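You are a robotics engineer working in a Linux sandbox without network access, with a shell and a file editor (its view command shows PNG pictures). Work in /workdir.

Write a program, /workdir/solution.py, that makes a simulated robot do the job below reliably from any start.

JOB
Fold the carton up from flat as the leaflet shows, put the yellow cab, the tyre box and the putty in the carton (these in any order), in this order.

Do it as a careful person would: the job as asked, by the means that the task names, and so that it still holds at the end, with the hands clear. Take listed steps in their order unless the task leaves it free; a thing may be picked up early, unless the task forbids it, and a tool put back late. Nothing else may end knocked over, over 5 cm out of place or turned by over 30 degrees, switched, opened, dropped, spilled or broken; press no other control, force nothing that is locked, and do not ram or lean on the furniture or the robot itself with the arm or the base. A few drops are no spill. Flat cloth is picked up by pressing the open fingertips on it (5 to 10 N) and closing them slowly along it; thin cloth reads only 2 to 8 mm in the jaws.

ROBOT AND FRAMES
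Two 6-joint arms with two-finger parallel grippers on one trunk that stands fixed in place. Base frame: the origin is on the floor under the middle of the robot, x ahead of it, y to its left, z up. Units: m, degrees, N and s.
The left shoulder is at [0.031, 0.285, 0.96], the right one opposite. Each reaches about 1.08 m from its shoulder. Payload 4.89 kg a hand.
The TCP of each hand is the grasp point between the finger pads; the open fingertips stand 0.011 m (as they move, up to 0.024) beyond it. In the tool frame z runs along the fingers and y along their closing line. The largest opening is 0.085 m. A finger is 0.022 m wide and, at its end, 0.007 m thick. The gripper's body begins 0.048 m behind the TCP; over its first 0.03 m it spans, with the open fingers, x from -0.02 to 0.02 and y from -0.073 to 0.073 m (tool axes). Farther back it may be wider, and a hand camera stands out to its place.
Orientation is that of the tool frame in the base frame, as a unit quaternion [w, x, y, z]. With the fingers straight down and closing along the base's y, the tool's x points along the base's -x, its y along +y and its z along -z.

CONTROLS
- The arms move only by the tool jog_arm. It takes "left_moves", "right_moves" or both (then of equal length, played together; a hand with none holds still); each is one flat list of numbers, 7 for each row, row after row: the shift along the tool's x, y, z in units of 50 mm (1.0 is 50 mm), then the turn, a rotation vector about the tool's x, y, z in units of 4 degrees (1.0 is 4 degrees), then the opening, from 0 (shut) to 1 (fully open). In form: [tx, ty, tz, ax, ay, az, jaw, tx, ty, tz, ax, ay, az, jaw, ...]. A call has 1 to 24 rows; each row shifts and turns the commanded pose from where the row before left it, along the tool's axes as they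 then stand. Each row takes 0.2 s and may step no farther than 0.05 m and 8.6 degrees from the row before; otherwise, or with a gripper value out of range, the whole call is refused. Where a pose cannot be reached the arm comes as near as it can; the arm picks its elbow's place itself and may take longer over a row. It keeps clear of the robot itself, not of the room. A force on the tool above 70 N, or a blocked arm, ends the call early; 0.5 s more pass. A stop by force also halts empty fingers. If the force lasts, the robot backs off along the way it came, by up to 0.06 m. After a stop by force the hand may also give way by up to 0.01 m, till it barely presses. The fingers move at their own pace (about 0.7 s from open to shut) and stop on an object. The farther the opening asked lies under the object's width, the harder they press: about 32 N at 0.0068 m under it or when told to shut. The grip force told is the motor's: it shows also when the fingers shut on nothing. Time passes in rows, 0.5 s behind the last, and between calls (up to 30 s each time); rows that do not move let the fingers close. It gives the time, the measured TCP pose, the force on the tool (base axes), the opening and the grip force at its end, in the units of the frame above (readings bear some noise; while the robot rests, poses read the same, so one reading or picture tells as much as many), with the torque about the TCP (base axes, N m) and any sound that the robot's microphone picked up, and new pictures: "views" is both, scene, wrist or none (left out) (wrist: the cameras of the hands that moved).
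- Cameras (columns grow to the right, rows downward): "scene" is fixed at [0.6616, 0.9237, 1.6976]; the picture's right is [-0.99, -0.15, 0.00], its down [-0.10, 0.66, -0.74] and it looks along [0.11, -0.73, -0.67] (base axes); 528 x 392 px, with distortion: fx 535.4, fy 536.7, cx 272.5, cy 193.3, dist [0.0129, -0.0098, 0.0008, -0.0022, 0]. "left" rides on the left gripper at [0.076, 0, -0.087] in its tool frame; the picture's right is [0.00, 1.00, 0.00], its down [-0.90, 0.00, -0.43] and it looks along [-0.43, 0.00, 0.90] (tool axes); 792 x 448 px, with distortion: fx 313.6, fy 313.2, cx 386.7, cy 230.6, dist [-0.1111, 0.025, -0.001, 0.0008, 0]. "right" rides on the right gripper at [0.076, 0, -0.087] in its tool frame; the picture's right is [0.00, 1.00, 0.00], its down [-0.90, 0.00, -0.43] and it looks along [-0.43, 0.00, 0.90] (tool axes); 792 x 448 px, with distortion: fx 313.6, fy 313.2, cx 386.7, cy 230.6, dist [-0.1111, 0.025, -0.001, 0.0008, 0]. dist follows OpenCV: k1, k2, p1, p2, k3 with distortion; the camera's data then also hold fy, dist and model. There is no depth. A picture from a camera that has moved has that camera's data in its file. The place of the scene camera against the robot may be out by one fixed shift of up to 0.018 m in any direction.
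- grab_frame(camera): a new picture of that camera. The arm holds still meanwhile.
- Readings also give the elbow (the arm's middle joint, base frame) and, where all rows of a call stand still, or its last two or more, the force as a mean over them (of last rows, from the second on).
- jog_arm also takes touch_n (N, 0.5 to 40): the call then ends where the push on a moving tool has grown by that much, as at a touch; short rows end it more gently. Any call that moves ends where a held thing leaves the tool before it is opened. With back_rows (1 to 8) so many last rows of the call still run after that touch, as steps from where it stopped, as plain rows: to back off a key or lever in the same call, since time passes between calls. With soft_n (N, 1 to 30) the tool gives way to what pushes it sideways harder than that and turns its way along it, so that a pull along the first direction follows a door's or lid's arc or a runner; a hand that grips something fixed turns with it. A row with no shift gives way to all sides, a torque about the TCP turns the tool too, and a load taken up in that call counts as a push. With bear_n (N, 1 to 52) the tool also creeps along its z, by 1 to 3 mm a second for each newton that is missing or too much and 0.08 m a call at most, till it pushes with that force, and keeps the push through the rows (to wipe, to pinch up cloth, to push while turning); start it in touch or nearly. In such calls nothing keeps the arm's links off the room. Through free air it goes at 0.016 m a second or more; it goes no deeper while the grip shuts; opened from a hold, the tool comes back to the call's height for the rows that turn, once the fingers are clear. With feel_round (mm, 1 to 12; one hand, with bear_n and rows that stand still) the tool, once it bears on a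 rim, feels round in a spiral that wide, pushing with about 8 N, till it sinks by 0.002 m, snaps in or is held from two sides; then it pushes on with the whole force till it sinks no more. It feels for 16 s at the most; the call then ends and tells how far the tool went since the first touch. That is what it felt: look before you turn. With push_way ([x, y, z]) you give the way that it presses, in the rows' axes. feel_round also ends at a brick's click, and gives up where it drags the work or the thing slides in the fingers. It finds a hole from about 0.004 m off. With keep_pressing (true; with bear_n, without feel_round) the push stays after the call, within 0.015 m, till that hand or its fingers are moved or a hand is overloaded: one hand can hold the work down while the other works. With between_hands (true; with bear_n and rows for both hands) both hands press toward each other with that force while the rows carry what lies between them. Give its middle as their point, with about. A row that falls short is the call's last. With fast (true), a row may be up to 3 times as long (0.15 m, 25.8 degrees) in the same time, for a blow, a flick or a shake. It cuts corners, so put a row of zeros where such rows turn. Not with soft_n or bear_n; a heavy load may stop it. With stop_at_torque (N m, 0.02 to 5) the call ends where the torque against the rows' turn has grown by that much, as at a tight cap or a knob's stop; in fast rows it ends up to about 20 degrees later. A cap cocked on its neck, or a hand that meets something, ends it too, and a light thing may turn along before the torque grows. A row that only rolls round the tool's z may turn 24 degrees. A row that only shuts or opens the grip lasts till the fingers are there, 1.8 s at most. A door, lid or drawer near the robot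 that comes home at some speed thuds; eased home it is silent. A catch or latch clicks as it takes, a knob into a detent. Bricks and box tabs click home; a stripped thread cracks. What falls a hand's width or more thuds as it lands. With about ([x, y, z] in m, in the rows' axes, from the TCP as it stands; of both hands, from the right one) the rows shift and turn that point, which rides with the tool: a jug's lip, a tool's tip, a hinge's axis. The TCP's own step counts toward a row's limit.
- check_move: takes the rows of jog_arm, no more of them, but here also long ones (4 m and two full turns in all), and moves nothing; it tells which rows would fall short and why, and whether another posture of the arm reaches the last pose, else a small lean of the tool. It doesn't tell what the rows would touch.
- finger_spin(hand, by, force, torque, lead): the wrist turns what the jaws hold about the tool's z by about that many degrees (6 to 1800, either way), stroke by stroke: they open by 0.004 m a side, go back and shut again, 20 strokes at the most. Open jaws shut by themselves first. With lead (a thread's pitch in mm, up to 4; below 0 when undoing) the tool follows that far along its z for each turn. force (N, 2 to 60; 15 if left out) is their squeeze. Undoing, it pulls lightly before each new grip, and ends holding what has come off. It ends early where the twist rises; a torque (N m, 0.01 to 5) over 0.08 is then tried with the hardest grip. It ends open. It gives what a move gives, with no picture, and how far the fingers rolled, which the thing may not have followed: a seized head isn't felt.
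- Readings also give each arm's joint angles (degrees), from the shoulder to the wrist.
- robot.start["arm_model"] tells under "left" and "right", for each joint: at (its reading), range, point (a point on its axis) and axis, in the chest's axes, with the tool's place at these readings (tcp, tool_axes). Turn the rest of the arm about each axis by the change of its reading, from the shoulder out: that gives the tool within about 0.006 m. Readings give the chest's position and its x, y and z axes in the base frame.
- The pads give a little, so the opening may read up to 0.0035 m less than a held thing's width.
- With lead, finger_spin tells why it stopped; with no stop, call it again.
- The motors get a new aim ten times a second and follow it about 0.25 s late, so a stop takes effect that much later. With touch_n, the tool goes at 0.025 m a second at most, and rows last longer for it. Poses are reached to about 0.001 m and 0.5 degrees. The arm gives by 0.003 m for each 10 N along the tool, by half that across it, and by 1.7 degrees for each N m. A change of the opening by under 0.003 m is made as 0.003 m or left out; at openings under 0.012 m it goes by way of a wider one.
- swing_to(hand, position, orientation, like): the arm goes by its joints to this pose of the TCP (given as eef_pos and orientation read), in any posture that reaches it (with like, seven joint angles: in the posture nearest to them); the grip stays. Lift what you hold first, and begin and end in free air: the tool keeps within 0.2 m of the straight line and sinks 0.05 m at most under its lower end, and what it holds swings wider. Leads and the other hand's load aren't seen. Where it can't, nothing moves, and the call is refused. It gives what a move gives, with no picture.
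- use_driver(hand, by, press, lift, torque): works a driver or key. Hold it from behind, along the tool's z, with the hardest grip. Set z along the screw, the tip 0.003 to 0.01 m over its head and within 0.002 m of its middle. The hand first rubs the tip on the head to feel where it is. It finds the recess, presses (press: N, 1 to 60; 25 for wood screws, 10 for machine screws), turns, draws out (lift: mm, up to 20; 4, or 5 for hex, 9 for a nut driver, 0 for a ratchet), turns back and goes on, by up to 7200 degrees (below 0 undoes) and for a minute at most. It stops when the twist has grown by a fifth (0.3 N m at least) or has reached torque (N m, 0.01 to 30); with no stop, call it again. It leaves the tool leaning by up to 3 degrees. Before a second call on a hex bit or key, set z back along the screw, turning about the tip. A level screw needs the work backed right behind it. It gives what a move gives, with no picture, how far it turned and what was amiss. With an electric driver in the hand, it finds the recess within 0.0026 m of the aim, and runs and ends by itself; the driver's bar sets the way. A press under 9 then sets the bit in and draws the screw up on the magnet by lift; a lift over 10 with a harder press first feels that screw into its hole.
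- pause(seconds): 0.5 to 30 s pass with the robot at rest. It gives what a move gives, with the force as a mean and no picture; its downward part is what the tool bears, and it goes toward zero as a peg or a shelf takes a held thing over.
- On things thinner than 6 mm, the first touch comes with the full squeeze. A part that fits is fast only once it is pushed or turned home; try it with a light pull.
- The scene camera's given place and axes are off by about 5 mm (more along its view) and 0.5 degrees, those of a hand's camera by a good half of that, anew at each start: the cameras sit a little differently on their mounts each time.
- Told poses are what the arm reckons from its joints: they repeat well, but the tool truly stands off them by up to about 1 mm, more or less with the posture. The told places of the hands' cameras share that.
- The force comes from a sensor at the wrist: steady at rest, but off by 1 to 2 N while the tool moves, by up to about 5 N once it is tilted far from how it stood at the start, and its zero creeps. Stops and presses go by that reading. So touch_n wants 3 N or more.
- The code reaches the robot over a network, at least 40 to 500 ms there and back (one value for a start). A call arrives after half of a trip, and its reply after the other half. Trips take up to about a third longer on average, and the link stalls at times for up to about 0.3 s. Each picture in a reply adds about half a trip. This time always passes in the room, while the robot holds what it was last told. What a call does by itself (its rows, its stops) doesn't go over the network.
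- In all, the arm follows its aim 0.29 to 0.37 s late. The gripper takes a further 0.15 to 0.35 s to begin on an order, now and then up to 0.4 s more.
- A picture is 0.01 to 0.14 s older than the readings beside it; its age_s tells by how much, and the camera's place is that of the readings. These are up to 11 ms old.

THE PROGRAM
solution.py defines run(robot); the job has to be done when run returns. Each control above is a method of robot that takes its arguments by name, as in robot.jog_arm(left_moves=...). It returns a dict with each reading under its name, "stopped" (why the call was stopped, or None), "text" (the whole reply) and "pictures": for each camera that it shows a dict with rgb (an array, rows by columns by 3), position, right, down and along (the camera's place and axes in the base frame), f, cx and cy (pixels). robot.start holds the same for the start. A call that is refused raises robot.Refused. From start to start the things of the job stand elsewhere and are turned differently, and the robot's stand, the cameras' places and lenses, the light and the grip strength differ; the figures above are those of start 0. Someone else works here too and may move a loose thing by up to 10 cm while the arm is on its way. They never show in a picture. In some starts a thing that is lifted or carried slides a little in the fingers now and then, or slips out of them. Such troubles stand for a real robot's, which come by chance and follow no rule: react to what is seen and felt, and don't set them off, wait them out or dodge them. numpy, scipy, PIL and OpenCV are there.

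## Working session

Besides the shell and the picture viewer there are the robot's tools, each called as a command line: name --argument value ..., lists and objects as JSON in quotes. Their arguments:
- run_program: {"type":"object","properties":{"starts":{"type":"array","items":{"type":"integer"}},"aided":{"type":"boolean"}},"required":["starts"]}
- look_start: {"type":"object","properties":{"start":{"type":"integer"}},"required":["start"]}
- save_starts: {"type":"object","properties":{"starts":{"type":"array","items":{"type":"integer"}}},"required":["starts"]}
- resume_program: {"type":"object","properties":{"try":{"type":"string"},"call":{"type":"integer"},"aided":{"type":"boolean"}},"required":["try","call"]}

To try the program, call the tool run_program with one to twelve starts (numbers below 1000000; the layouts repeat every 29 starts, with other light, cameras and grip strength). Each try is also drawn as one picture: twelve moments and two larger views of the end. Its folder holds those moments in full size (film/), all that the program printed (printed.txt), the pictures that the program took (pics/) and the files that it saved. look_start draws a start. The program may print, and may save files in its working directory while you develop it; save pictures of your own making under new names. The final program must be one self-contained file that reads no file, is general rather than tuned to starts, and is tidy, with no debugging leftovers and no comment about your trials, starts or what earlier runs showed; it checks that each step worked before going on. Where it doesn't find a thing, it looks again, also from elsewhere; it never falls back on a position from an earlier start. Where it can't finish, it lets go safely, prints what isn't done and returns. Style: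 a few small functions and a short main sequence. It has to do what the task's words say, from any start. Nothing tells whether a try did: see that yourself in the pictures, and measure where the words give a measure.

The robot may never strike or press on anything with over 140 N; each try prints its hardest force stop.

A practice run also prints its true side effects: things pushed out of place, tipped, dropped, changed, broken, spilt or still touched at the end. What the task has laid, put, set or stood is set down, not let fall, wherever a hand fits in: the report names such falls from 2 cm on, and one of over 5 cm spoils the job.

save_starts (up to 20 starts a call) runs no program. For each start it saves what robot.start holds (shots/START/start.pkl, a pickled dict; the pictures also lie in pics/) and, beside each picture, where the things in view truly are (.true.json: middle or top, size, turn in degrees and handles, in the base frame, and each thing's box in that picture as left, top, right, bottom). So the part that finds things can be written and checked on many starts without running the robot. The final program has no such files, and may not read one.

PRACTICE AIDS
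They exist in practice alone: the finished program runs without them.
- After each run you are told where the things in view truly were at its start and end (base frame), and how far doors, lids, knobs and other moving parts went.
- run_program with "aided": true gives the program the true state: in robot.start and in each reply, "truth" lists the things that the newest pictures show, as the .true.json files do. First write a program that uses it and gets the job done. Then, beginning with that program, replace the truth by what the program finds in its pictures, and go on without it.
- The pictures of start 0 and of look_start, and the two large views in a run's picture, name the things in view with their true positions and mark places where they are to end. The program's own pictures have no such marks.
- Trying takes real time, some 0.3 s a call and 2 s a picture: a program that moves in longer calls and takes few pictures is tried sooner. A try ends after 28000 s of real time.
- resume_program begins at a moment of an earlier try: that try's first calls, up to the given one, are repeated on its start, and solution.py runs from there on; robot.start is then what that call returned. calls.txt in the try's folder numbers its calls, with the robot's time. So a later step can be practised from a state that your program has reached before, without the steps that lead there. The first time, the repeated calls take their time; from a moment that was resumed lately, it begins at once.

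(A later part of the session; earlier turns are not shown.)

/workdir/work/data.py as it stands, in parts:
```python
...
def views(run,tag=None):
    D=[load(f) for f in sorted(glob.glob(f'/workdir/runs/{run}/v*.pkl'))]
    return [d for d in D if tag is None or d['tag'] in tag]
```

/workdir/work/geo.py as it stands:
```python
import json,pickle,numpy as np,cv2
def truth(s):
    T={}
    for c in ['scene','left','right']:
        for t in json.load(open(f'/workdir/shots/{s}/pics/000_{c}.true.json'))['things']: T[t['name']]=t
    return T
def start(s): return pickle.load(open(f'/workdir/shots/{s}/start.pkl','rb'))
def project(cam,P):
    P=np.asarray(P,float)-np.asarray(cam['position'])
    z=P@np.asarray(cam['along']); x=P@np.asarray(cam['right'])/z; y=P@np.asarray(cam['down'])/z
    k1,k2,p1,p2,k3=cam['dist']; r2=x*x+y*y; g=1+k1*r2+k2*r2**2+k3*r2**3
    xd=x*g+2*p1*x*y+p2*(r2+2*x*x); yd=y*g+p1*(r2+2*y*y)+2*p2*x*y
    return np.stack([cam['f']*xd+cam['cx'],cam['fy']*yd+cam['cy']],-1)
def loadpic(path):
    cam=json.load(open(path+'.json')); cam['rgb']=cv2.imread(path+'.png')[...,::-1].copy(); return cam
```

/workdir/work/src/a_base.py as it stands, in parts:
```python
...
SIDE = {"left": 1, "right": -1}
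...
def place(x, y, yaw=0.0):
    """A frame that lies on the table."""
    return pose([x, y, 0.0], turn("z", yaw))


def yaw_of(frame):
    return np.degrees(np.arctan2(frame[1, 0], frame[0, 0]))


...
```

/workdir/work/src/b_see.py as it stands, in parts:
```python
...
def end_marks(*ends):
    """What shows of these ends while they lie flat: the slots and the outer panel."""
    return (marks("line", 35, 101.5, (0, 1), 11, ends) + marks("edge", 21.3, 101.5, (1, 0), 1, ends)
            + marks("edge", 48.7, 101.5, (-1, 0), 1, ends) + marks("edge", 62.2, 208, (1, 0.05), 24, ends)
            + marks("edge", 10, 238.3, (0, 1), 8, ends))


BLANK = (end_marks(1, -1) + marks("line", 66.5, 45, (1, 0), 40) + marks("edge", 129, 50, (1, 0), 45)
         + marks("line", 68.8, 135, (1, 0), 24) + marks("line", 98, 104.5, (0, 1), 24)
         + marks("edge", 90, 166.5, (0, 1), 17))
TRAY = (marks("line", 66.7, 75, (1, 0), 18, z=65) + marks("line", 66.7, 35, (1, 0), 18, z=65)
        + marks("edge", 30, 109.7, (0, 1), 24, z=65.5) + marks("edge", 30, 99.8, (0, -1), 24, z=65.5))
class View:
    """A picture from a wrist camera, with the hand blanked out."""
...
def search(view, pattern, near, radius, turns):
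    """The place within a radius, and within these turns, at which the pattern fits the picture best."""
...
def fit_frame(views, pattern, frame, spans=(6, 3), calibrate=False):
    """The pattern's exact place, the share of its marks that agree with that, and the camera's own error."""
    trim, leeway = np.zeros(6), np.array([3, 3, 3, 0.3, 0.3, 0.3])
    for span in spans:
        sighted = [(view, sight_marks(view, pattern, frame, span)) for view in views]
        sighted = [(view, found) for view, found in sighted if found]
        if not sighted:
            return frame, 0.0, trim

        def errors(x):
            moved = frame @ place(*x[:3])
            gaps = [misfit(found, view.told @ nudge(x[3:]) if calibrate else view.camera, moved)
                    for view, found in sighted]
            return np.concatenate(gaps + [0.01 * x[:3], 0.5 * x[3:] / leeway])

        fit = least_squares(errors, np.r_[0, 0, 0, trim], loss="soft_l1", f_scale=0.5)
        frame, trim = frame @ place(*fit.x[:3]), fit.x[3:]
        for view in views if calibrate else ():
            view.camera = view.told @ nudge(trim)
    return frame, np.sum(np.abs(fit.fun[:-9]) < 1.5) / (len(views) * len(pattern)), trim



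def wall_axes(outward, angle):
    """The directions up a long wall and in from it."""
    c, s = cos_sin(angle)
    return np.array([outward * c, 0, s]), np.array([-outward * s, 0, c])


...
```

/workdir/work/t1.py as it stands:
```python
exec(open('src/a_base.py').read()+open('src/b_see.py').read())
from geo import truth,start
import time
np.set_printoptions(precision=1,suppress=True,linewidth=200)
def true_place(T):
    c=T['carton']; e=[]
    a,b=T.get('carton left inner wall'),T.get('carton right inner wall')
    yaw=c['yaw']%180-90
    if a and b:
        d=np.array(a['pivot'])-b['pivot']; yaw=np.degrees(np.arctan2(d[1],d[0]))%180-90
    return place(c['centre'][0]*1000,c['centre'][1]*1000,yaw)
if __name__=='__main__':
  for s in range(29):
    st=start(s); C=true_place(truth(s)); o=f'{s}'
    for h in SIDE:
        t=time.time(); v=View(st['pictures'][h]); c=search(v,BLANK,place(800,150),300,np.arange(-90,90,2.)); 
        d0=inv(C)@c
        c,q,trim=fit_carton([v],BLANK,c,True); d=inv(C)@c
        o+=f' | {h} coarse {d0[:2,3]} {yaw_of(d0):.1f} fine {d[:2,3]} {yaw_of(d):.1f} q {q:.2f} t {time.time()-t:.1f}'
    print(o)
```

```bash
cd /workdir/work; cat src/f_pack.py src/g_survey.py; cat dev.py e1.py; cat last.sh
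```

```text
# ---------------------------------------------------------------- packing

Grasp = namedtuple("Grasp", "goal width free packable")
SLOTS = {"tyre box": place(0, 15.5, 0), "yellow cab": place(0, -53.5, 90), "putty": place(0, 69, 90)}


class Bench:
    """What is known of the table and of what lies on it."""

    def __init__(self, views, blank):
        self.edge, self.carton, self.things = find_edge(views, blank), blank, {}
        self.fold_place = fold_place(self.edge)
        spots = [self.fold_place @ place(45, y) for y in range(0, -400, -10)]
        self.pack_place = next(spot for spot in spots if spare_reach("right", tips_at(spot, [0, 69, 120])) > 25)
        self.folded, self.right_edge = False, 0.0

    def notice(self, view, sought=None):
        for name in GOODS:
            new, old = find_thing(view, name, self.edge), self.things.get(name)
            if new and (name == sought or not old or new.doubt < old.doubt or (new.doubt < 4 and apart(new, old) > 25)):
                self.things[name] = new
            elif name == sought:
                self.things.pop(name, None)

    def obstacles(self, name):
        walls = [Thing(self.carton @ place(x, y), np.array([length, width, 66]))
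                 for x, y, length, width in ((66.5, 0, 3, 219), (-66.5, 0, 3, 219), (0, 105, 136, 10), (0, -105, 136, 10))]
        return [thing for other, thing in self.things.items() if other != name] + walls * self.folded

    def work_zone(self):
        """The ground that the carton and the hands need."""
        if self.folded:
            return [Thing(self.carton, np.array([220, 300, 60]))]
        frames = between(self.carton, self.fold_place, 12)
        return ([Thing(frame, np.array(size)) for frame in frames for size in ([260, 332, 60], [134, 477, 60])]
                + [Thing(self.fold_place @ place(0, -240), np.array([80, 80, 60])),
                   Thing(self.pack_place, np.array([150, 235, 60]))])


def apart(one, other):
    return norm((one.frame - other.frame)[:2, 3])


def gap(points, things):
    """The least distance from these points to any of these things."""
    least = np.inf
    for thing in things:
        local = np.abs(apply(inv(thing.frame), points) - [0, 0, thing.size[2] / 2])
        if thing.round:
            local[:, :2] = norm(local[:, :2], axis=1)[:, None] * [1, 0]
        least = min(least, norm(np.maximum(local - thing.size / 2, 0), axis=1).min())
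    return least


def footprint(thing):
    ticks = np.linspace(-0.5, 0.5, 5)
    return apply(thing.frame, grid(ticks * thing.size[0], ticks * thing.size[1], 10.0).reshape(-1, 3))


def hand_fits(goal, obstacles):
    """Whether the hand and its camera keep clear of the table and of these things."""
    half, points = goal.opening / 2, []
    for back in range(0, 130, 6):
        x = np.interp(back, [34, 45, 75, 82], [11, 20, 20, 38])
        y = np.interp(back, [0, 12, 28, 46, 80], [half + 7, half + 12, half + 16, half + 33, 73])
        points += product(np.linspace(-x, x, 5), np.linspace(-y, y, 25), [tip_length(goal.opening) - back])
    points = apply(goal.tcp, points + list(product((55, 75, 96), (-25, 0, 25), (-78, -110))))
    return points[:, 2].min() > 4 and gap(points, obstacles) > 3


def best_grasp(bench, name):
    """The right hand's best way to take a thing: free of its neighbours, near upright, across its narrow side."""
    thing, options = bench.things[name], []
    depth = max(thing.size[2] - 26, 13 if name == "tyre box" else 17)
    for yaw in range(0, 360, 15 if thing.round else 90):
        frame, wide = thing.frame @ place(0, 0, yaw), yaw % 180 == 90 and not thing.round
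        width, roll = thing.size[int(not wide)], abs(wrapped(yaw_of(frame) - bearing("right", frame[:3, 3])))
        goals = {tilt: tips_at(frame, [0, 0, depth], hand_axes(-tilt), width) for tilt in range(0, 58, 3)}
        tilts = [tilt for tilt, goal in goals.items() if min(spare_reach("right", backed(goal, d)) for d in (0, 130)) > 8]
        for tilt, room in product(tilts[:1] if roll < 100 else (), (20, 10)):
            goal = Goal(goals[tilt].tcp, min(OPEN, width + room))
            free = hand_fits(goal, bench.obstacles(name))
            cost = 1000 * (not free) + 2 * tilt + 40 * wide - room + roll / 10
            options.append((cost, Grasp(goal, width, free, free and not wide and tilt <= 12)))
    if not options:
        raise Stuck(f"the {name} is out of reach")
    return min(options, key=lambda option: option[0])[1]


def look_round(rig, bench, names):
    """Look over the table, from more places while one of these things is missing; returns the views."""
    views = []
    for x, y in ((860, -200), (700, -200), (620, -30), (800, 0), (620, -380), (800, -380)):
        rig.travel({"right": handy("right", [x, y, 300], 0)}, over=200)
        views.append(rig.look("right"))
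        bench.notice(views[-1])
        if len(views) > 1 and all(name in bench.things for name in names):
            return views
    raise Stuck("not in sight: " + ", ".join(name for name in names if name not in bench.things))


def locate(rig, bench, name):
    """Look at a thing along the fingers' way to it till two looks agree; returns the grasp."""
    before = None
    for back in (130, 95, 120, 85, 130, 100, 115):
        if name not in bench.things:
            look_round(rig, bench, [name])
        rig.travel({"right": lifted(backed(best_grasp(bench, name).goal._replace(opening=OPEN), back), 90)}, over=100)
        bench.notice(rig.look("right"), name)
        thing = bench.things.get(name)
        seen(rig, name, thing)
        if thing and before and apart(thing, before) < 5 and np.all(thing.size == before.size):
            return best_grasp(bench, name)
        before = thing
    raise Stuck(f"the {name} is not to be made out")


def take(rig, grasp):
    """Close the fingers gently on a thing, and lift it."""
    rig.move("right", [backed(grasp.goal, 55)] * 3, step=20)
    rig.move("right", [grasp.goal], step=4, touch_n=6)
    for squeeze in (3, 6):
        rig.move("right", [grasp.goal._replace(opening=grasp.width - squeeze)] * 3)
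        note(rig, "grip", "right")
        if rig.reading["right_gripper_force"] > 12:
            rig.carrying = True
            return rig.move("right", [backed(rig.aim["right"], 40)], step=15)
    raise Stuck("the fingers close on nothing")


def lower(rig, goal):
    """Lower what the hand holds till it touches; whether that was down at the goal."""
    goal = goal._replace(opening=rig.aim["right"].opening)
    rig.travel({"right": shifted(goal, [0, 0, 80])}, over=apply(goal.tcp, [0, 0, tip_length(goal.opening)])[2] + 80)
    note(rig, "above", "right")
    rows = [shifted(goal, [0, 0, z]) for z in [*range(75, 15, -5), *np.arange(15, -6, -1.5)]]
    stopped = rig.play({"right": rows}, touch_n=4)
    note(rig, "down", "right")
    if rig.reading["right_gripper_force"] < 5:
        raise Stuck("the thing has slipped from the fingers")
    return rig.tcp("right")[2, 3] - goal.tcp[2, 3] < 22


def release(rig):
    rig.carrying = False
    rig.move("right", [rig.aim["right"]._replace(opening=min(OPEN, rig.opening("right") + 9))] * 3)
    rig.move("right", [shifted(rig.aim["right"], [0, 0, 40])], step=12)
    rig.rise("right", 100)


def carry(rig, bench, name, grasp, frames):
    """Take a thing to the first of these frames at which it goes down; whether it got there."""
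    thing = bench.things[name]
    held = inv(grip_frame(grasp)) @ grasp.goal.tcp
    try:
        take(rig, grasp)
        for frame in frames:
            if lower(rig, Goal(frame @ held, 0)):
                release(rig)
                bench.things[name] = thing._replace(frame=frame @ inv(grip_frame(grasp)) @ thing.frame)
                return True
        lower(rig, grasp.goal)
    except Stuck as trouble:
        note(rig, f"TROUBLE {trouble}", "right")
        bench.things[name] = thing._replace(frame=place(*rig.tips("right")[:2], yaw_of(thing.frame)))
    release(rig)
    return False


def grip_frame(grasp):
    """The frame on the table under a grasp, with its Y along the fingers' closing line."""
    tcp = grasp.goal.tcp
    return place(*apply(tcp, [0, 0, tip_length(grasp.width)])[:2], np.degrees(np.arctan2(-tcp[0, 1], tcp[1, 1])))


def free_place(bench, name, grasp):
    """A frame near the arm, out of the work zone and away from the other things, to set a thing down at."""
    thing, obstacles, zone = bench.things[name], bench.obstacles(name), bench.work_zone()
    to_grip, options = inv(grip_frame(grasp)), []
    for x, y in product(range(60, 261, 20), np.arange(bench.right_edge + 60, 0, 20)):
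        spot = apply(bench.edge, [x, y, 0])
        frame = place(*spot[:2], bearing("right", spot))
        ground = footprint(thing._replace(frame=frame @ to_grip @ thing.frame))
        if spare_reach("right", tips_at(frame, [0, 0, 130])) > 20 and gap(ground, zone) > 15:
            cost = norm((frame - thing.frame)[:2, 3]) / 10 - min(gap(ground, obstacles), 70)
            options.append((cost, frame))
    for _, frame in sorted(options, key=lambda option: option[0]):
        if hand_fits(Goal(frame @ to_grip @ grasp.goal.tcp, grasp.goal.opening), obstacles):
            return frame
    raise Stuck(f"there is no room to set the {name} down")


def move_aside(rig, bench, name, grasp):
    """Set a thing down at a free place or, where the fingers have no room to take it, its nearest neighbour."""
    if not grasp.free:
        thing = bench.things[name]
        name = min(set(bench.things) - {name}, key=lambda other: apart(bench.things[other], thing))
        grasp = locate(rig, bench, name)
    if not grasp.free:
        raise Stuck(f"there is no room for the fingers round the {name}")
    carry(rig, bench, name, grasp, [free_place(bench, name, grasp)])


def clear_the_way(rig, bench):
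    """Move what lies in the work zone, or too far off to be packed from there."""
    for name in sorted(GOODS, key=lambda name: norm(bench.things[name].frame[:2, 3])):
        for _ in range(5):
            grasp = locate(rig, bench, name)
            if grasp.packable and gap(footprint(bench.things[name]), bench.work_zone()) > 8:
                break
            move_aside(rig, bench, name, grasp)
        else:
            raise Stuck(f"the {name} cannot be moved out of the way")


def lies_inside(bench, name, view):
    thing = find_thing(view, name, bench.edge)
    return bool(thing) and bool(np.all(np.abs((inv(bench.carton) @ thing.frame)[:2, 3]) < [55, 88]))


def pack(rig, bench, name):
    for _ in range(6):
        grasp = locate(rig, bench, name)
        if not grasp.packable:
            move_aside(rig, bench, name, grasp)
            continue
        frames = [pose([0, 0, 3]) @ bench.carton @ place(0, y) @ SLOTS[name] for y in (0, 7, -7)]
        arrived = carry(rig, bench, name, grasp, frames)
        bench.carton, view = look_over(rig, "right", bench.carton, ())
        if arrived and lies_inside(bench, name, view):
            return
    raise Stuck(f"the {name} does not go into the carton")


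# ---------------------------------------------------------------- the job

def find_blank(rig):
    for x, y in ((700, 250), (800, 150), (700, 50)):
        rig.travel({"left": handy("left", [x, y, 300], 0)})
        view = rig.look("left")
        blank, share, _ = fit_frame([view], BLANK, search(view, BLANK, place(800, 150), 300, np.arange(-90, 90, 2)))
        if share > 0.4:
            return blank
    raise Stuck("the flat carton is not in sight")


def calibrate(rig, hand, blank):
    """Learn how a hand's camera really sits, from three looks at the flat carton; returns its place and the views."""
    views, point = [], blank[:3, 3] + [0, -60 * (hand == "right"), 210]
    for roll in (-70, 0, 70):
        rig.travel({hand: handy(hand, point, bearing(hand, point) + roll)}, over=210)
        views.append(rig.look(hand))
    blank = search(views[1], BLANK, blank, 130, np.arange(-40, 41, 2))
    blank, share, rig.trim[hand] = fit_frame(views, BLANK, blank, (12, 6, 3), calibrate=True)
    if share < 0.4:
        raise Stuck("the flat carton is not to be made out")
    return blank, views


def survey(rig):
    """Find the carton, the table's edges and the goods."""
    rig.travel({"right": handy("right", [650, -300, 300], 0)})
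    blank, left_views = calibrate(rig, "left", find_blank(rig))
    rig.travel({"left": handy("left", [620, 440, 300], 0)})
    blank, right_views = calibrate(rig, "right", blank)
    bench = Bench(left_views + right_views, blank)
    views = look_round(rig, bench, GOODS)
    known = min((inv(bench.edge) @ thing.frame)[1, 3] for thing in bench.things.values())
    bench.right_edge = find_right_edge(views, bench.edge, known)
    return bench

# ---- development only
import pickle,time
np.set_printoptions(precision=1,suppress=True,linewidth=220)
def out(*a):
    with open('log.txt','a') as f: print(*a,file=f)
class Spy:
    def __init__(s,robot): s.robot=robot; s.start=robot.start; s.Refused=robot.Refused; s.T={}; s.fresh=set(); s.n=0; s.r=robot.start; s.note(robot.start)
    def note(s,r):
        s.fresh=set()
        for t in r.get('truth') or []: s.T[t['name']]=t; s.fresh.add(t['name'])
    def __getattr__(s,name):
        f=getattr(s.robot,name)
        def call(**kw):
            r=f(**kw); s.n+=1; s.note(r)
            if 'clock' in r: s.r=r
            if name=='grab_frame':
                pic=dict(r['pictures'][kw['camera']]); rgb=pic.pop('rgb')
                pickle.dump(dict(pic=pic,png=cv2.imencode('.png',np.asarray(rgb))[1],T=dict(s.T),fresh=s.fresh,hand=kw['camera'],tag=TAG[-1]),open(f'v{s.n:03d}.pkl','wb'))
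            if r.get('stopped'): out(f'   [{s.n}] STOP',r['stopped'][:110])
            for l in r['text'].splitlines():
                if not l.startswith(('left','right','chest','truth','clock','stopped')) and l.strip() and name!='grab_frame': out(f'   [{s.n}]',l[:200])
            return r
        return call
    def carton(s):
        c=s.T['carton']; yaw=c['yaw']%180-90
        a,b=[n for n in('carton left inner wall','carton right inner wall')]
        for a,b in(('carton left inner wall','carton right inner wall'),):
            if a in s.fresh and b in s.fresh:
                d=np.array(s.T[a]['pivot'])-s.T[b]['pivot']; y=np.degrees(np.arctan2(d[1],d[0]))%180-90
                if abs(y-yaw)<0.8: yaw=y
        return place(c['centre'][0]*1000,c['centre'][1]*1000,yaw)
    def parts(s):
        c=s.T['carton']; F=s.carton()[:3,:3]; res={}
        for n in s.fresh:
            t=s.T[n]
            if 'pivot' in t:
                d=F.T@(np.array(t['pivot'])-c['centre']); w=n.split()
                if w[-1]=='ear': k='e'+('L' if d[1]>0 else 'R')+('B' if d[0]>0 else 'F')
                elif w[1] in('front','back'): k='w'+('B' if d[0]>0 else 'F')
                else:
                    sign=1 if (w[1]=='right')==(np.sin(np.radians(c['yaw']))>0) else -1
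                    k=('L' if sign>0 else 'R')+{'outer':'1','wall':'2','inner':'3'}[w[2]]
                res[k]=t['now']
        return ' '.join(f'{k}={v:.0f}' for k,v in sorted(res.items()) if abs(v)>0.6)
TAG=['']
def fmt(F): return f'({F[0,3]:.1f},{F[1,3]:.1f},{yaw_of(F):.1f})'
def note(rig,tag,h):
    s=rig.robot
    if not s.T: return
    C=s.carton(); out(f"[{s.n}] {tag}: tip {apply(inv(C),rig.tips(h))} F {C[:3,:3].T@rig.force(h)} w {rig.opening(h):.0f} g {rig.reading[h+'_gripper_force']} C{fmt(C)} {s.parts()}")
_look_over=look_over
def look_over(rig,hand,carton,pattern):
    TAG.append('over'); F,v=_look_over(rig,hand,carton,pattern); TAG.append('')
    if rig.robot.T: out(f'[{rig.robot.n}] t={rig.reading["clock"]} look {hand}',fmt(F),'err',fmt(inv(rig.robot.carton())@F))
    return F,v
def tplace(t): return place(t['centre'][0]*1000,t['centre'][1]*1000,t['yaw'])
def seen(rig,name,th):
    t=rig.robot.T.get(name); o=f'[{rig.robot.n}] t={rig.reading["clock"]} seen {name} '
    if th: o+=f'{fmt(th.frame)} h{th.size[2]:.0f} d{th.doubt:.1f}'
    if th and t: d=inv(tplace(t))@th.frame; o+=f" err {d[:2,3]} {0 if th.round else (yaw_of(d)+90)%180-90:.0f} tilt {t['tilt']}"
    out(o)
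def note(rig,tag,h):
    s=rig.robot
    if 'carton' not in s.T: return out(f"[{s.n}] {tag}: tip {rig.tips(h)} F {rig.force(h)} w {rig.opening(h):.1f} g {rig.reading[h+'_gripper_force']}")
    C=s.carton(); o=f"[{s.n}] {tag}: tip {apply(inv(C),rig.tips(h))} F {C[:3,:3].T@rig.force(h)} w {rig.opening(h):.1f} g {rig.reading[h+'_gripper_force']} "
    if tag.split()[0] in('grip','above','down','TROUBLE'):
        for n in GOODS:
            t=s.T.get(n)
            if t and norm(np.array(t['centre'])*1000-TABLE_TOP-rig.tips(h))<60: o+=f"{n} in hand {apply(inv(rig.tcp(h)),np.array(t['centre'])*1000-TABLE_TOP)} tilt {t['tilt']} "
    else: o+=f'C{fmt(C)} {s.parts()}'
    out(o)
def run(robot):
    spy=Spy(robot); rig=Rig(spy)
    try:
        TAG.append('calib'); bench=survey(rig); TAG.append('')
        out('edge',fmt(bench.edge),'right',bench.right_edge+bench.edge[1,3],'fold',fmt(bench.fold_place),'pack',fmt(bench.pack_place),rig.trim)
        for n in GOODS: seen(rig,n,bench.things[n])
        clear_the_way(rig,bench)
        bench.carton=fold_carton(rig,bench.carton,bench.fold_place); bench.folded=True
        bench.carton,_=bring(rig,'right',bench.carton,bench.pack_place,(),-25,25)
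        for n in GOODS: pack(rig,bench,n)
        note(rig,'end','left')
        for n in GOODS:
            if n in spy.T: out(n,fmt(inv(spy.carton())@tplace(spy.T[n])),spy.T[n]['centre'][2],spy.T[n]['tilt'])
    except Stuck as e:
        out('STUCK',e); import traceback; out(' < '.join(f'{f.name}:{f.lineno}' for f in traceback.extract_tb(e.__traceback__)))
        TAG.append('stuck'); rig.look('left'); rig.look('right'); note(rig,'stuck','left'); note(rig,'stuck','right')
#!/bin/bash
d=$(ls -d /workdir/runs/* | tail -1); echo $d; cat $d/log.txt 2>/dev/null || ls $d
```

```bash
cd /workdir/runs; ls | tail -12; cat 034_start22/log.txt | cut -c1-220 | tail -75
```

```text
031_start24
031_start28
031_start8
032_start10
032_start12
032_start4
032_start9
033_start9
034_start10
034_start12
034_start22
034_start28
[300] down: tip [ -1.  -70.9  94.2] F [ 0.3 -0.2 -0.5] w 58.0 g 18.7 yellow cab in hand [-3.9  0.  20.7] tilt 1 
[301] above: tip [ -0.3 -63.3 111.7] F [ 0.3 -0.7 -0.7] w 58.0 g 19.2 yellow cab in hand [-4.3 -0.4 21.2] tilt 1 
   [302] STOP stopped in row 11 (right hand): the force on the tool changed by as much as was asked; the commanded pose now 
[302] down: tip [ -0.6 -64.   68.4] F [ 0.4 -0.3 -0.6] w 58.0 g 18.7 yellow cab in hand [-4.   0.3 20.9] tilt 0 
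[303] above: tip [ -0.5 -77.4 111.3] F [ 0.5  0.1 -0.7] w 58.0 g 18.0 yellow cab in hand [-4.4  0.6 20.8] tilt 0 
   [304] STOP stopped in row 5 (right hand): the force on the tool changed by as much as was asked; the commanded pose now l
[304] down: tip [ -0.4 -77.8  94.5] F [0.5 0.3 1.3] w 58.0 g 19.1 yellow cab in hand [-3.8  0.6 21. ] tilt 0 
[305] above: tip [ 133.4 -159.1  109.2] F [-0.1 -0.1 -0.2] w 58.0 g 18.4 yellow cab in hand [-4.4 -0.6 20.7] tilt 1 
   [307] STOP stopped in row 2 (right hand): the force on the tool changed by as much as was asked; the commanded pose now l
[307] down: tip [ 135.1 -158.3   28.5] F [ 0.6 -0.4  0.6] w 58.0 g 18.7 yellow cab in hand [-3.9 -0.2 21. ] tilt 0 
[312] t=729.2 look right (736.7,79.5,0.9) err (-0.5,-15.5,0.1)
[314] t=732.2 seen yellow cab (874.3,-60.1,23.8) h54 d2.0 err [ 3.4 -1.4] -0 tilt 0
[316] t=734.6 seen yellow cab (873.7,-60.1,23.6) h54 d1.8 err [ 3.9 -1.6] -0 tilt 0
[319] grip: tip [ 133.7 -157.7   28.8] F [ 0.6 -0.5  0.3] w 58.0 g 18.6 yellow cab in hand [-5.2 -0.4 21.3] tilt 0 
[321] above: tip [ -1.  -69.3 111.7] F [ 0.5 -0.5 -0.6] w 58.0 g 18.4 yellow cab in hand [-5.4 -0.1 21.2] tilt 0 
   [322] STOP stopped in row 11 (right hand): the force on the tool changed by as much as was asked; the commanded pose now 
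[322] down: tip [  0.4 -68.7  67.6] F [ 0.7 -0.3 -0.8] w 58.0 g 18.7 yellow cab in hand [-5.6  0.3 21.1] tilt 1 
[323] above: tip [ -1.  -62.5 111.8] F [-0.  -0.4 -0.7] w 58.0 g 18.0 yellow cab in hand [-5.5 -0.2 21.3] tilt 1 
   [324] STOP stopped in row 11 (right hand): the force on the tool changed by as much as was asked; the commanded pose now 
[324] down: tip [ -0.5 -61.8  67. ] F [ 0.4 -0.5  0.1] w 58.0 g 19.0 yellow cab in hand [-4.8  0.3 21.5] tilt 1 
[325] above: tip [ -0.7 -75.6 111. ] F [ 0.5 -0.1 -0.6] w 58.0 g 18.4 yellow cab in hand [-5.6  0.3 20.5] tilt 1 
   [326] STOP stopped in row 5 (right hand): the force on the tool changed by as much as was asked; the commanded pose now l
[326] down: tip [  0.1 -76.   94.8] F [ 0.1 -0.   0.7] w 58.0 g 18.4 yellow cab in hand [-5.   0.2 20.3] tilt 1 
[327] above: tip [ 134.3 -156.5  109.6] F [ 0.5 -0.2 -0.6] w 58.0 g 18.7 yellow cab in hand [-4.7 -0.4 21.1] tilt 1 
   [328] STOP stopped in row 24 (right hand): the force on the tool changed by as much as was asked; the commanded pose now 
[328] down: tip [ 134.5 -157.9   28.9] F [ 0.6 -0.5  0.8] w 58.0 g 18.5 yellow cab in hand [-5.5 -0.3 21.4] tilt 1 
[333] t=776.9 look right (736.0,95.8,1.1) err (-1.0,0.8,0.2)
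[335] t=780.0 seen yellow cab (874.7,-59.0,-156.2) h54 d2.0 err [ 4.  -1.7] -0 tilt 0
[337] t=782.3 seen yellow cab (874.5,-59.6,24.2) h54 d1.8 err [ 4.4 -1.3] 0 tilt 0
[340] grip: tip [ 136.1 -156.4   29.5] F [-0.  -0.4  0.7] w 58.0 g 18.2 yellow cab in hand [-2.9  0.2 22. ] tilt 0 
[342] above: tip [  0.3 -51.2 111.7] F [ 1.  -0.7 -1. ] w 58.0 g 18.3 yellow cab in hand [-3.2 -0.  22.2] tilt 0 
   [343] STOP stopped in row 11 (right hand): the force on the tool changed by as much as was asked; the commanded pose now 
[343] down: tip [ -0.4 -53.5  68.5] F [ 0.4 -0.5 -0.4] w 58.0 g 18.3 yellow cab in hand [-2.5  0.4 22. ] tilt 0 
[344] above: tip [ -1.2 -45.5 111.6] F [ 0.5 -0.6 -0.6] w 58.0 g 18.5 yellow cab in hand [-2.5  0.4 22.1] tilt 0 
   [345] STOP stopped in row 11 (right hand): the force on the tool changed by as much as was asked; the commanded pose now 
[345] down: tip [ -0.4 -45.5  68.2] F [ 0.5 -0.5 -1. ] w 58.0 g 18.9 yellow cab in hand [-3.5  0.2 21.7] tilt 0 
[346] above: tip [ -1.7 -60.1 111.1] F [ 0.4 -0.2 -0.5] w 58.0 g 19.1 yellow cab in hand [-3.1  0.1 21.6] tilt 1 
   [347] STOP stopped in row 11 (right hand): the force on the tool changed by as much as was asked; the commanded pose now 
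[347] down: tip [  0.3 -59.5  68.1] F [ 0.7 -0.8  0.8] w 58.0 g 18.6 yellow cab in hand [-2.5  0.1 21.6] tilt 0 
[348] above: tip [ 134.1 -157.3  108.5] F [ 0.4 -0.4 -0.7] w 58.0 g 18.8 yellow cab in hand [-2.9  0.1 22. ] tilt 1 
   [349] STOP stopped in row 24 (right hand): the force on the tool changed by as much as was asked; the commanded pose now 
[349] down: tip [ 135.6 -156.3   29.4] F [ 0.7 -0.2  0.6] w 58.0 g 18.4 yellow cab in hand [-3.4 -0.1 21.9] tilt 0 
[354] t=825.5 look right (735.9,95.7,1.0) err (-1.1,0.7,0.2)
[356] t=828.6 seen yellow cab (874.0,-58.5,24.1) h54 d2.0 err [ 3.9 -1.2] 0 tilt 0
[358] t=831.0 seen yellow cab (873.6,-58.8,-155.6) h54 d1.8 err [ 4.3 -1.1] 0 tilt 0
[361] grip: tip [ 134.2 -155.    27.9] F [ 0.6 -0.6  0.4] w 53.2 g 0.0 
[362] grip: tip [ 134.2 -155.    27.3] F [ 0.5 -0.3  0.5] w 50.4 g 0.1 
[362] TROUBLE the fingers close on nothing: tip [ 134.2 -155.    27.3] F [ 0.5 -0.3  0.5] w 50.4 g 0.1 
[367] t=848.8 look right (736.0,96.0,1.1) err (-1.0,1.0,0.2)
[369] t=851.9 seen yellow cab (814.0,-88.9,25.4) h54 d2.0 err [ 2.6 -1.4] 0 tilt 0
[371] t=854.4 seen yellow cab (813.1,-89.3,-154.7) h54 d1.9 err [ 3.7 -1.4] 0 tilt 0
[374] grip: tip [  73.  -184.2   29.2] F [ 0.4 -0.3  0. ] w 58.0 g 19.1 yellow cab in hand [-2.6 -0.  21.7] tilt 0 
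[376] above: tip [ -1.  -52.  112.2] F [ 1.2 -0.4 -0.9] w 58.0 g 19.1 yellow cab in hand [-3.  -0.3 21.7] tilt 0 
   [377] STOP stopped in row 11 (right hand): the force on the tool changed by as much as was asked; the commanded pose now 
[377] down: tip [ -1.  -52.8  67.6] F [ 0.4 -0.2  0.4] w 58.0 g 18.8 yellow cab in hand [-2.8 -0.3 21.1] tilt 1 
[378] above: tip [ -1.3 -45.1 111.6] F [ 0.6 -0.7 -0.8] w 58.0 g 18.8 yellow cab in hand [-3.1  0.3 22.1] tilt 1 
   [379] STOP stopped in row 11 (right hand): the force on the tool changed by as much as was asked; the commanded pose now 
[379] down: tip [  0.  -46.   67.9] F [ 0.6 -0.8 -0.4] w 58.0 g 18.3 yellow cab in hand [-3.   0.6 21.4] tilt 1 
[380] above: tip [ -1.5 -59.6 111.6] F [ 0.7 -0.  -0.6] w 58.0 g 18.7 yellow cab in hand [-2.6  0.3 21.1] tilt 1 
   [381] STOP stopped in row 11 (right hand): the force on the tool changed by as much as was asked; the commanded pose now 
[381] down: tip [ -0.4 -59.5  67.1] F [ 0.5 -0.7 -0.6] w 58.0 g 18.4 yellow cab in hand [-3.5  0.4 21.6] tilt 1 
[382] above: tip [  72.3 -185.6  108.9] F [ 0.4 -0.1 -0.7] w 58.0 g 18.5 yellow cab in hand [-3.3  0.1 21.4] tilt 2 
   [383] STOP stopped in row 24 (right hand): the force on the tool changed by as much as was asked; the commanded pose now 
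[383] down: tip [  73.9 -185.    29.7] F [0.6 0.2 0.3] w 58.0 g 18.5 yellow cab in hand [-2.5 -0.2 21.2] tilt 1 
[388] t=897.8 look right (736.3,95.7,1.0) err (-0.7,0.8,0.2)
[390] t=900.6 seen yellow cab (812.8,-88.0,25.5) h54 d2.0 err [ 3.8 -1.8] 0 tilt 0
[392] t=903.0 seen yellow cab (812.7,-88.2,-154.9) h54 d1.8 err [ 4.  -1.6] 0 tilt 0
[395] grip: tip [  72.6 -184.4   29. ] F [ 0.4 -0.8  0.4] w 58.0 g 18.8 yellow cab in hand [-3.9 -0.4 21.5] tilt 0 
   [396] STOP stopped in row 3 (right hand): the held thing left the tool; the commanded pose is now the measured one
[396] TROUBLE stopped in row 3 (right hand): the held thing left the tool; the commanded pose is now the measured one: tip [  72.1 -184.6   67.8] F [ 0.5 -0.6 -0.3] w 53.2 g 0.0 yellow cab in hand [-11.8  -3.9  61.2] til
[401] t=921.0 look right (736.3,96.0,1.0) err (-0.7,1.0,0.2)
STUCK the yellow cab does not go into the carton
run:1163 < pack:1043
[403] stuck: tip [ -1.1 260.9 169.5] F [ 0.6 -0.1 -0.3] w 0.0 g 25.2 C(737.0,95.0,0.8) L1=90 L2=92 L3=88 R1=90 R2=90 R3=90 eLF=90 eRB=90 eRF=90 wB=89 wF=89
[403] stuck: tip [ -0.2 -48.8 149.8] F [ 0.1 -0.6  0.4] w 84.8 g 0.0 C(737.0,95.0,0.8) L1=90 L2=92 L3=88 R1=90 R2=90 R3=90 eLF=90 eRB=90 eRF=90 wB=89 wF=89
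```

```bash
cd /workdir/runs; cat 034_start12/log.txt | cut -c1-220 | tail -60; cd ../work; cat t6.py data.py
```

```text
edge (601.7,310.6,0.3) right -353.36401015516753 fold (644.2,210.8,0.3) pack (689.5,131.0,0.3) {'left': array([ 0.2,  0.3, -3.6,  0.2,  0.3,  0.1]), 'right': array([-1.2,  1.9,  1.5,  0.2,  0.4,  0. ])}
[21] t=36.9 seen tyre box (917.3,-28.8,54.0) h36 d2.3 err [-4.7 -0.1] 1 tilt 0
[21] t=36.9 seen yellow cab (782.7,-37.6,-127.7) h54 d1.9 err [-3.2  1.7] -2 tilt 0
[21] t=36.9 seen putty (789.7,-224.5,-7.6) h38 d2.2 err [-3.7  2.3] 0 tilt 0
[23] t=40.0 seen yellow cab (785.9,-35.4,-126.1) h54 d1.6 err [0.4 0.4] -0 tilt 0
[25] t=41.7 seen yellow cab (785.9,-35.1,54.4) h54 d1.6 err [0.7 0.6] 0 tilt 0
[27] t=44.3 seen putty (791.6,-225.5,47.5) h38 d1.5 err [-2.4  0.6] 0 tilt 0
[29] t=46.1 seen putty (791.5,-225.4,-46.2) h38 d1.3 err [-2.4  0.7] 0 tilt 0
[31] t=48.9 seen tyre box (917.9,-27.7,54.8) h36 d1.5 err [-3.4  0. ] 2 tilt 0
[33] t=50.6 seen tyre box (918.4,-27.8,54.6) h36 d1.4 err [-3.2 -0.5] 2 tilt 0
[35] t=54.8 look left (772.5,310.0,-47.6) err (0.3,0.4,0.4)
[44] t=72.0 look left (692.2,222.4,-20.9) err (0.1,0.5,0.1)
[52] t=85.2 look left (666.5,214.8,-9.4) err (0.5,-0.1,0.1)
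[60] t=97.4 look left (654.8,213.2,-4.2) err (-0.2,0.2,0.3)
[68] t=109.1 look left (649.8,212.5,-2.1) err (0.8,0.6,0.3)
[76] t=120.4 look left (647.2,212.3,-0.9) err (0.1,0.3,0.4)
STUCK the carton does not slide to its place
run:1161 < fold_carton:804 < bring:597
[83] stuck: tip [ -3.6 142.5  95.8] F [ 0.7 -0.2  1.3] w 0.0 g 17.8 C(646.0,212.0,-0.6) 
[83] stuck: tip [   0.1 -143.5   95.3] F [ 1.3  0.2 -0.6] w 0.0 g 20.2 C(646.0,212.0,-0.6) 
exec(open('src/a_base.py').read()+open('src/b_see.py').read()+open('src/c_things.py').read())
from data import *
from t1 import true_place
import warnings; warnings.filterwarnings('ignore')
np.set_printoptions(precision=1,suppress=True,linewidth=200)
def trims(run):
    D=views(run,('calib',)); res={}
    for h in SIDE:
        V=[View(d['pic']) for d in D if d['hand']==h]
        if V: res[h]=fit_frame(V,BLANK,true_place(D[0]['T']),(12,6,3),True)[2]
    return res
for run in ('032_start4','032_start10'):
  tr=trims(run)
  for d in views(run,('over','tray'))[3:]:
    v=View(d['pic'],tr[d['hand']]); T=d['T']; c=T['carton']; C=place(c['centre'][0]*1000,c['centre'][1]*1000,c['yaw']%180-90)
    F,q,_=fit_frame([v],TRAY if d['tag']=='tray' else end_marks(1,-1),C,(8,3)); e=inv(C)@F
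    o=f"{d['tag']} {d['hand']} q{q:.2f} {e[:2,3]} {yaw_of(e):.1f}"
    tw={(1 if T[n]['pivot'][0]>c['centre'][0] else -1):T[n]['now'] for n in('carton front wall','carton back wall') if n in T}
    te={(1 if t['pivot'][0]>c['centre'][0] else -1,1 if t['pivot'][1]>c['centre'][1] else -1):t['now'] for n,t in T.items() if n.endswith('ear')}
    for f in(-1,1):
        a,s=wall_angle(v,F,f); o+=f' | W {a} ({tw.get(f,0):.0f}) {s:.2f}'
        if s>0.1:
            for sd in(1,-1):
                b,s=ear_angle(v,F,f,sd,a); o+=f' e {b:.0f} ({te.get((f,sd),0):.0f}) {s:.2f}'
    print(o)
for s in (0,8,10,12,18,21,24,28):
    D=views(f'031_start{s}'); V=[View(d['pic']) for d in D if d['tag']=='calib']
    c,q,trim=fit_frame(V,BLANK,true_place(D[1]['T']),(12,6,3),True)
    S=[View(d['pic']) for d in D if d['tag']=='survey']; _,q2,trim=fit_frame(S,BLANK,c,(12,6,3),True)
    e=find_edge(V+S,c); T=D[-1]['T']; known=min(apply(inv(e),np.array(T[n]['centre'])*1000)[1] for n in GOODS)
    y,st=find_right_edge(S,e,known); k=int((known-y)/2); o=f'{s} known {known+e[1,3]:.0f} right {y+e[1,3]:.0f} before {st[:max(k-3,1)].max():.3f} peak {st[k:k+8].max():.3f}'
    for n in GOODS:
        for d in D:
            if d['tag']!=n: continue
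            th=find_thing(View(d['pic'],trim),n,e); t=d['T'].get(n)
            dd=inv(place(t['centre'][0]*1000,t['centre'][1]*1000,t['yaw']))@th.frame
            o+=f" | {dd[:2,3]} {(yaw_of(dd)+90)%180-90:.0f} h{th.size[2]:.0f} d{th.doubt:.1f}"
    print(o)
import glob,pickle,cv2,numpy as np
def load(f):
    d=pickle.load(open(f,'rb')); d['pic']['rgb']=cv2.imdecode(d['png'],1); d['file']=f; return d
def views(run,tag=None):
    D=[load(f) for f in sorted(glob.glob(f'/workdir/runs/{run}/v*.pkl'))]
    return [d for d in D if tag is None or d['tag'] in tag]
```

```bash
cd /workdir/work; python - <<'EOF'
import re
p='src/b_see.py'; s=open(p).read()
old=s[s.index("    return frame, np.sum(np.abs(fit.fun[:-9]) < 1.5)"):s.index("def wall_axes")]
new='''    agreeing = [mark for (mark, _), error in zip(sum((found for _, found in sighted), []), fit.fun) if abs(error) < 1.5]
    due, met = (np.abs([mark.normal[:2] for mark in some]).reshape(-1, 2).round().sum(axis=0) for some in (pattern, agreeing))
    return frame, np.min(met[due > 0] / due[due > 0]) / len(views), trim


'''
s=s.replace(old,new)
s=s.replace('''"""The pattern's exact place, the share of its marks that agree with that, and the camera's own error."""''','''"""The pattern's exact place, the share of marks that agree (in the worse direction), and the camera's own error."""''')
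open(p,'w').write(s)
EOF
cat > t8.py <<'EOF'
exec(open('src/a_base.py').read()+open('src/b_see.py').read()+open('src/c_things.py').read())
from data import *
from t1 import true_place
import warnings,sys,time; warnings.filterwarnings('ignore')
np.set_printoptions(precision=1,suppress=True,linewidth=200)
def trims(run):
    D=views(run,('calib',)); res={}
    for h in SIDE:
        V=[View(d['pic']) for d in D if d['hand']==h]
        V=V[1:4] if h=='left' else V[:3]
        if V: _,q,res[h]=fit_frame(V,BLANK,true_place(D[1]['T']),(12,6,3),True); print(run,h,'calib share',round(q,2))
    return res
def cart(T):
    c=T['carton']; return place(c['centre'][0]*1000,c['centre'][1]*1000,c['yaw']%180-90)
def flat(T):
    c=T['carton']; res=[]
    for n in('carton left outer wall','carton right outer wall'):
        t=T[n]
        if t['now']<15: res.append(1 if t['pivot'][1]>c['centre'][1] else -1)
    return res
if __name__=='__main__':
  for run in sys.argv[1:]:
    tr=trims(run)
    for d in views(run,('over',)):
        v=View(d['pic'],tr[d['hand']]); C=cart(d['T']); fl=flat(d['T']); P=end_marks(*fl) or TRAY
        F,q,_=fit_frame([v],P,C,(8,3)); e=inv(C)@F
        t=time.time(); G,q2,_=fit_frame([v],P,search(v,P,C@place(20,-30,5),130,np.arange(-40,41,2))); t=time.time()-t; e2=inv(C)@G
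        bad=0
        for dx,dy,da in[(0,17,0),(0,-17,0),(0,10,0),(0,-10,0),(14,0,0),(-14,0,0),(0,30,0),(0,-30,0),(0,0,8),(12,12,0)]:
            H,q3,_=fit_frame([v],P,C@place(dx,dy,da),(8,3))
            if norm((inv(C)@H)[:2,3])>4: bad=max(bad,q3)
        print(d['file'][-8:-4],d['hand'][0],fl,f'q{q:.2f} {e[:2,3]} {yaw_of(e):.1f} | search q{q2:.2f} {e2[:2,3]} {yaw_of(e2):.1f} {t:.1f}s | false {bad:.2f}')
EOF
python t8.py 034_start22 034_start10 034_start28
```

```text
034_start22 left calib share 0.81
034_start22 right calib share 0.75
v076 l [1, -1] q1.00 [-0.5 -0. ] 0.1 | search q1.00 [-0.5 -0. ] 0.1 0.2s | false 0.42
v084 l [1, -1] q0.92 [-0.5 -0.7] 0.0 | search q0.92 [-0.5 -0.7] 0.0 0.2s | false 0.58
v092 l [1, -1] q1.00 [-0.9  0.2] 0.1 | search q1.00 [-0.9  0.2] 0.1 0.2s | false 0.33
v100 l [1, -1] q1.00 [-0.1 -0.4] -0.6 | search q1.00 [-0.2 -0.4] -0.6 0.2s | false 0.33
v108 l [1, -1] q1.00 [-0.5  0.3] 0.1 | search q1.00 [-0.5  0.3] 0.2 0.2s | false 0.50
v116 l [1, -1] q1.00 [-0.5  0.3] -0.6 | search q1.00 [-0.5  0.3] -0.6 0.2s | false 0.42
v128 r [1, -1] q1.00 [-1.2  1.8] 0.1 | search q1.00 [-1.2  1.8] 0.1 0.2s | false 0.50
v141 r [1, -1] q1.00 [-1.4  2. ] 0.3 | search q1.00 [-1.4  1.9] 0.3 0.2s | false 0.38
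v153 r [1, -1] q1.00 [-1.   2.1] 0.4 | search q1.00 [-1.  2.] 0.4 0.2s | false 0.50
v155 r [1, -1] q1.00 [-1.1  1.9] 0.4 | search q1.00 [-1.2  1.9] 0.4 0.2s | false 0.50
v172 r [1, -1] q1.00 [-1.2  2. ] 0.4 | search q1.00 [-1.2  2. ] 0.4 0.2s | false 0.42
v174 l [1, -1] q1.00 [-0.7  0.2] -0.0 | search q1.00 [-0.7  0.2] -0.0 0.2s | false 0.42
v192 l [1, -1] q1.00 [-0.9 -0. ] 0.0 | search q1.00 [-0.9 -0. ] -0.0 0.2s | false 0.50
v194 l [1, -1] q1.00 [-0.9  0.1] -0.0 | search q1.00 [-0.9  0.1] -0.0 0.2s | false 0.50
v231 r [1] q1.00 [-0.8  2.4] 0.7 | search q1.00 [-0.7  2.3] 0.7 0.1s | false 0.83
v265 r [] q0.75 [-1.   0.8] 0.3 | search q0.75 [-1.   0.8] 0.3 0.2s | false 0.62
v274 r [] q0.75 [-0.5  1.4] 0.1 | search q0.75 [-0.5  1.4] 0.1 0.2s | false 0.62
v290 r [] q0.62 [-0.9  1.4] 0.2 | search q0.62 [-0.9  1.5] 0.2 0.2s | false 0.62
v312 r [] q0.62 [-0.9  1.7] 0.2 | search q0.62 [-0.8  1.6] 0.2 0.2s | false 0.50
v333 r [] q0.62 [-1.   0.8] 0.1 | search q0.62 [-1.  1.] 0.1 0.2s | false 0.50
v354 r [] q0.75 [-1.1  0.7] 0.0 | search q0.75 [-1.   0.7] 0.0 0.2s | false 0.75
v367 r [] q0.75 [-0.9  0.9] -0.1 | search q0.88 [-0.9  0.9] -0.0 0.2s | false 0.75
v388 r [] q0.75 [-0.6  0.7] -0.1 | search q0.88 [-0.6  0.7] -0.1 0.2s | false 0.75
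v401 r [] q0.75 [-0.6  1. ] -0.0 | search q0.75 [-0.6  1. ] -0.1 0.2s | false 0.75
034_start10 left calib share 0.75
034_start10 right calib share 0.79
v062 l [-1, 1] q1.00 [-0.9  0.5] 0.0 | search q1.00 [-0.9  0.5] 0.0 0.2s | false 0.25
v070 l [-1, 1] q1.00 [-0.7  1. ] 0.3 | search q1.00 [-0.7  1. ] 0.2 0.2s | false 0.33
v078 l [-1, 1] q1.00 [-0.9  0.7] 0.3 | search q1.00 [-0.9  0.7] 0.4 0.2s | false 0.33
v090 r [-1, 1] q1.00 [0.3 1.5] -0.2 | search q1.00 [0.3 1.4] -0.2 0.2s | false 0.33
v103 r [-1, 1] q1.00 [0.5 1.9] 0.2 | search q1.00 [0.5 1.8] 0.2 0.2s | false 0.42
v115 r [-1, 1] q1.00 [-0.3  1.7] 0.3 | search q1.00 [-0.3  1.8] 0.3 0.2s | false 0.42
v117 r [-1, 1] q1.00 [-0.4  1.9] 0.3 | search q1.00 [-0.4  2. ] 0.3 0.2s | false 0.33
v134 r [-1, 1] q1.00 [0.5 2. ] 0.1 | search q1.00 [0.6 2. ] 0.0 0.2s | false 0.33
v136 l [-1, 1] q1.00 [-0.5  0.9] 0.2 | search q1.00 [-0.5  0.9] 0.2 0.2s | false 0.42
v153 l [-1, 1] q1.00 [-0.6 -0.3] 0.4 | search q1.00 [-0.6 -0.2] 0.4 0.2s | false 0.58
v155 l [-1, 1] q1.00 [-0.8  0.2] 0.4 | search q1.00 [-0.7  0.2] 0.4 0.2s | false 0.50
v192 r [1] q1.00 [0.2 2. ] 0.2 | search q1.00 [0.2 2.1] 0.2 0.2s | false 0.50
v226 r [] q0.75 [-0.2  1.7] 0.2 | search q0.75 [-0.2  1.8] 0.1 0.2s | false 0.62
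v235 r [] q0.75 [0.4 1.7] -0.4 | search q0.75 [0.5 1.7] -0.5 0.2s | false 0.50
v244 r [] q0.75 [0.1 1.2] -0.6 | search q0.88 [0.1 1.3] -0.6 0.2s | false 0.62
v312 r [] q0.75 [0.2 1.4] -0.6 | search q0.75 [0.2 1.4] -0.5 0.2s | false 0.75
v329 r [] q0.75 [-0.3  1.3] -0.6 | search q0.75 [-0.2  1.3] -0.6 0.2s | false 0.75
v346 r [] q0.75 [-0.1  1.3] -0.5 | search q0.75 [-0.1  1.3] -0.5 0.2s | false 0.62
v363 r [] q0.75 [0.3 1.6] -0.6 | search q0.75 [0.3 1.5] -0.5 0.2s | false 0.62
034_start28 left calib share 0.83
034_start28 right calib share 0.75
v068 l [-1, 1] q1.00 [0.1 0.2] 0.0 | search q1.00 [0.  0.2] 0.0 0.2s | false 0.42
v077 l [-1, 1] q1.00 [ 0.1 -0.7] -0.4 | search q1.00 [ 0.1 -0.8] -0.4 0.2s | false 0.25
v085 l [-1, 1] q1.00 [-0.3  0.4] -0.5 | search q1.00 [-0.2  0.4] -0.5 0.1s | false 0.33
v093 l [-1, 1] q1.00 [0.2 0.1] 0.2 | search q1.00 [0.2 0.2] 0.2 0.2s | false 0.25
v106 r [-1, 1] q1.00 [-1.5  0.4] 0.4 | search q1.00 [-1.5  0.4] 0.4 0.2s | false 0.33
v120 r [-1, 1] q1.00 [-1.6  0.8] -0.1 | search q1.00 [-1.6  0.8] -0.1 0.2s | false 0.33
v132 r [-1, 1] q1.00 [-1.8 -0.5] 0.3 | search q1.00 [-1.8 -0.4] 0.3 0.2s | false 0.25
v134 r [-1, 1] q1.00 [-1.8 -0.7] 0.3 | search q1.00 [-1.8 -0.7] 0.2 0.2s | false 0.42
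v151 r [-1, 1] q0.92 [-1.9 -0.5] 0.2 | search q0.92 [-1.9 -0.5] 0.2 0.2s | false 0.50
v153 l [-1, 1] q0.92 [-0.2 -0.4] -0.1 | search q0.92 [-0.2 -0.5] -0.1 0.2s | false 0.42
v170 l [-1, 1] q0.92 [0.3 0.2] -0.1 | search q0.92 [0.3 0.2] -0.1 0.2s | false 0.33
v172 l [-1, 1] q0.92 [0.2 0.3] -0.1 | search q0.92 [0.2 0.2] -0.1 0.1s | false 0.42
v212 r [1] q1.00 [-1.   0.2] 0.3 | search q1.00 [-0.8  0.1] 0.4 0.1s | false 0.67
v247 r [] q0.75 [-1.8 -0.4] 0.1 | search q0.75 [-1.7 -0.5] 0.1 0.2s | false 0.38
v256 r [] q0.75 [-1.8  0.1] 0.4 | search q0.75 [-1.8  0.2] 0.4 0.2s | false 0.38
v282 r [] q0.75 [-1.6  0.3] 0.2 | search q0.75 [-1.7  0.3] 0.3 0.2s | false 0.38
v297 r [] q0.75 [-1.7  0.4] 0.2 | search q0.75 [-1.7  0.4] 0.2 0.2s | false 0.50
v312 r [] q0.62 [-2.   0.1] 0.2 | search q0.62 [-1.9  0.1] 0.1 0.2s | false 0.50
v327 r [] q0.75 [-1.7 -0.2] 0.2 | search q0.75 [-1.8 -0.2] 0.2 0.2s | false 0.50
```

```bash
cd /workdir/runs; grep -n -B3 -A12 TROUBLE 034_start28/log.txt | cut -c1-230 | head -50
```

```text
105-   [304] STOP stopped in row 3 (right hand): the held thing left the tool; the commanded pose is now the measured one
106-[305] grip: tip [ 169.8 -139.3   17.3] F [0.7 0.5 0.3] w 42.4 g 41.4 putty in hand [-2.  -0.1 20.6] tilt 0 
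107-   [307] STOP stopped in row 4 (right hand): the held thing left the tool; the commanded pose is now the measured one
108:[307] TROUBLE stopped in row 4 (right hand): the held thing left the tool; the commanded pose is now the measured one: tip [ 138.  -100.7   99.3] F [ 1.1  0.4 -0.2] w 40.8 g 0.1 
109-[312] t=624.2 look right (630.6,164.3,-41.8) err (-1.9,0.1,-0.4)
110-[314] t=627.9 seen putty (668.7,-36.8,4.1) h38 d1.5 err [ 3.4 -0.9] 0 tilt 0
111-[316] t=630.0 seen putty (668.6,-37.6,45.1) h38 d1.3 err [ 3.4 -0.1] 0 tilt 0
112-[319] grip: tip [ 160.  -125.9   17.4] F [ 0.6 -0.1  0.5] w 43.2 g 20.5 putty in hand [-2.7 -0.1 20.6] tilt 0 
113-[321] above: tip [ -2.3  69.1 100.3] F [ 1.1 -0.1 -0.8] w 43.2 g 20.7 putty in hand [-2.5 -0.4 20.5] tilt 0 
114-   [322] STOP stopped in row 24 (right hand): the force on the tool changed by as much as was asked; the commanded pose now 
115-[322] down: tip [-0.5 68.7 20.1] F [0.9 0.3 0.8] w 43.2 g 20.4 tyre box in hand [53.4 -4.7 21.4] tilt 0 putty in hand [-2.1 -0.7 20.3] tilt 1 
116-[327] t=655.6 look right (630.6,163.9,-41.9) err (-1.7,-0.2,-0.5)
117-[327] end: tip [  0.1 260.  169.4] F [ 1.6 -0.   0.2] w 0.0 g 29.9 C(632.0,163.0,-41.4) L1=90 L2=91 L3=88 R1=90 R2=92 R3=87 eLF=90 eRB=90 eRF=90 wB=89 wF=89
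118-tyre box (3.8,15.3,-178.6) 0.761 0
119-yellow cab (-2.0,-55.1,90.4) 0.77 0
120-putty (0.2,70.8,-126.6) 0.762 0
```

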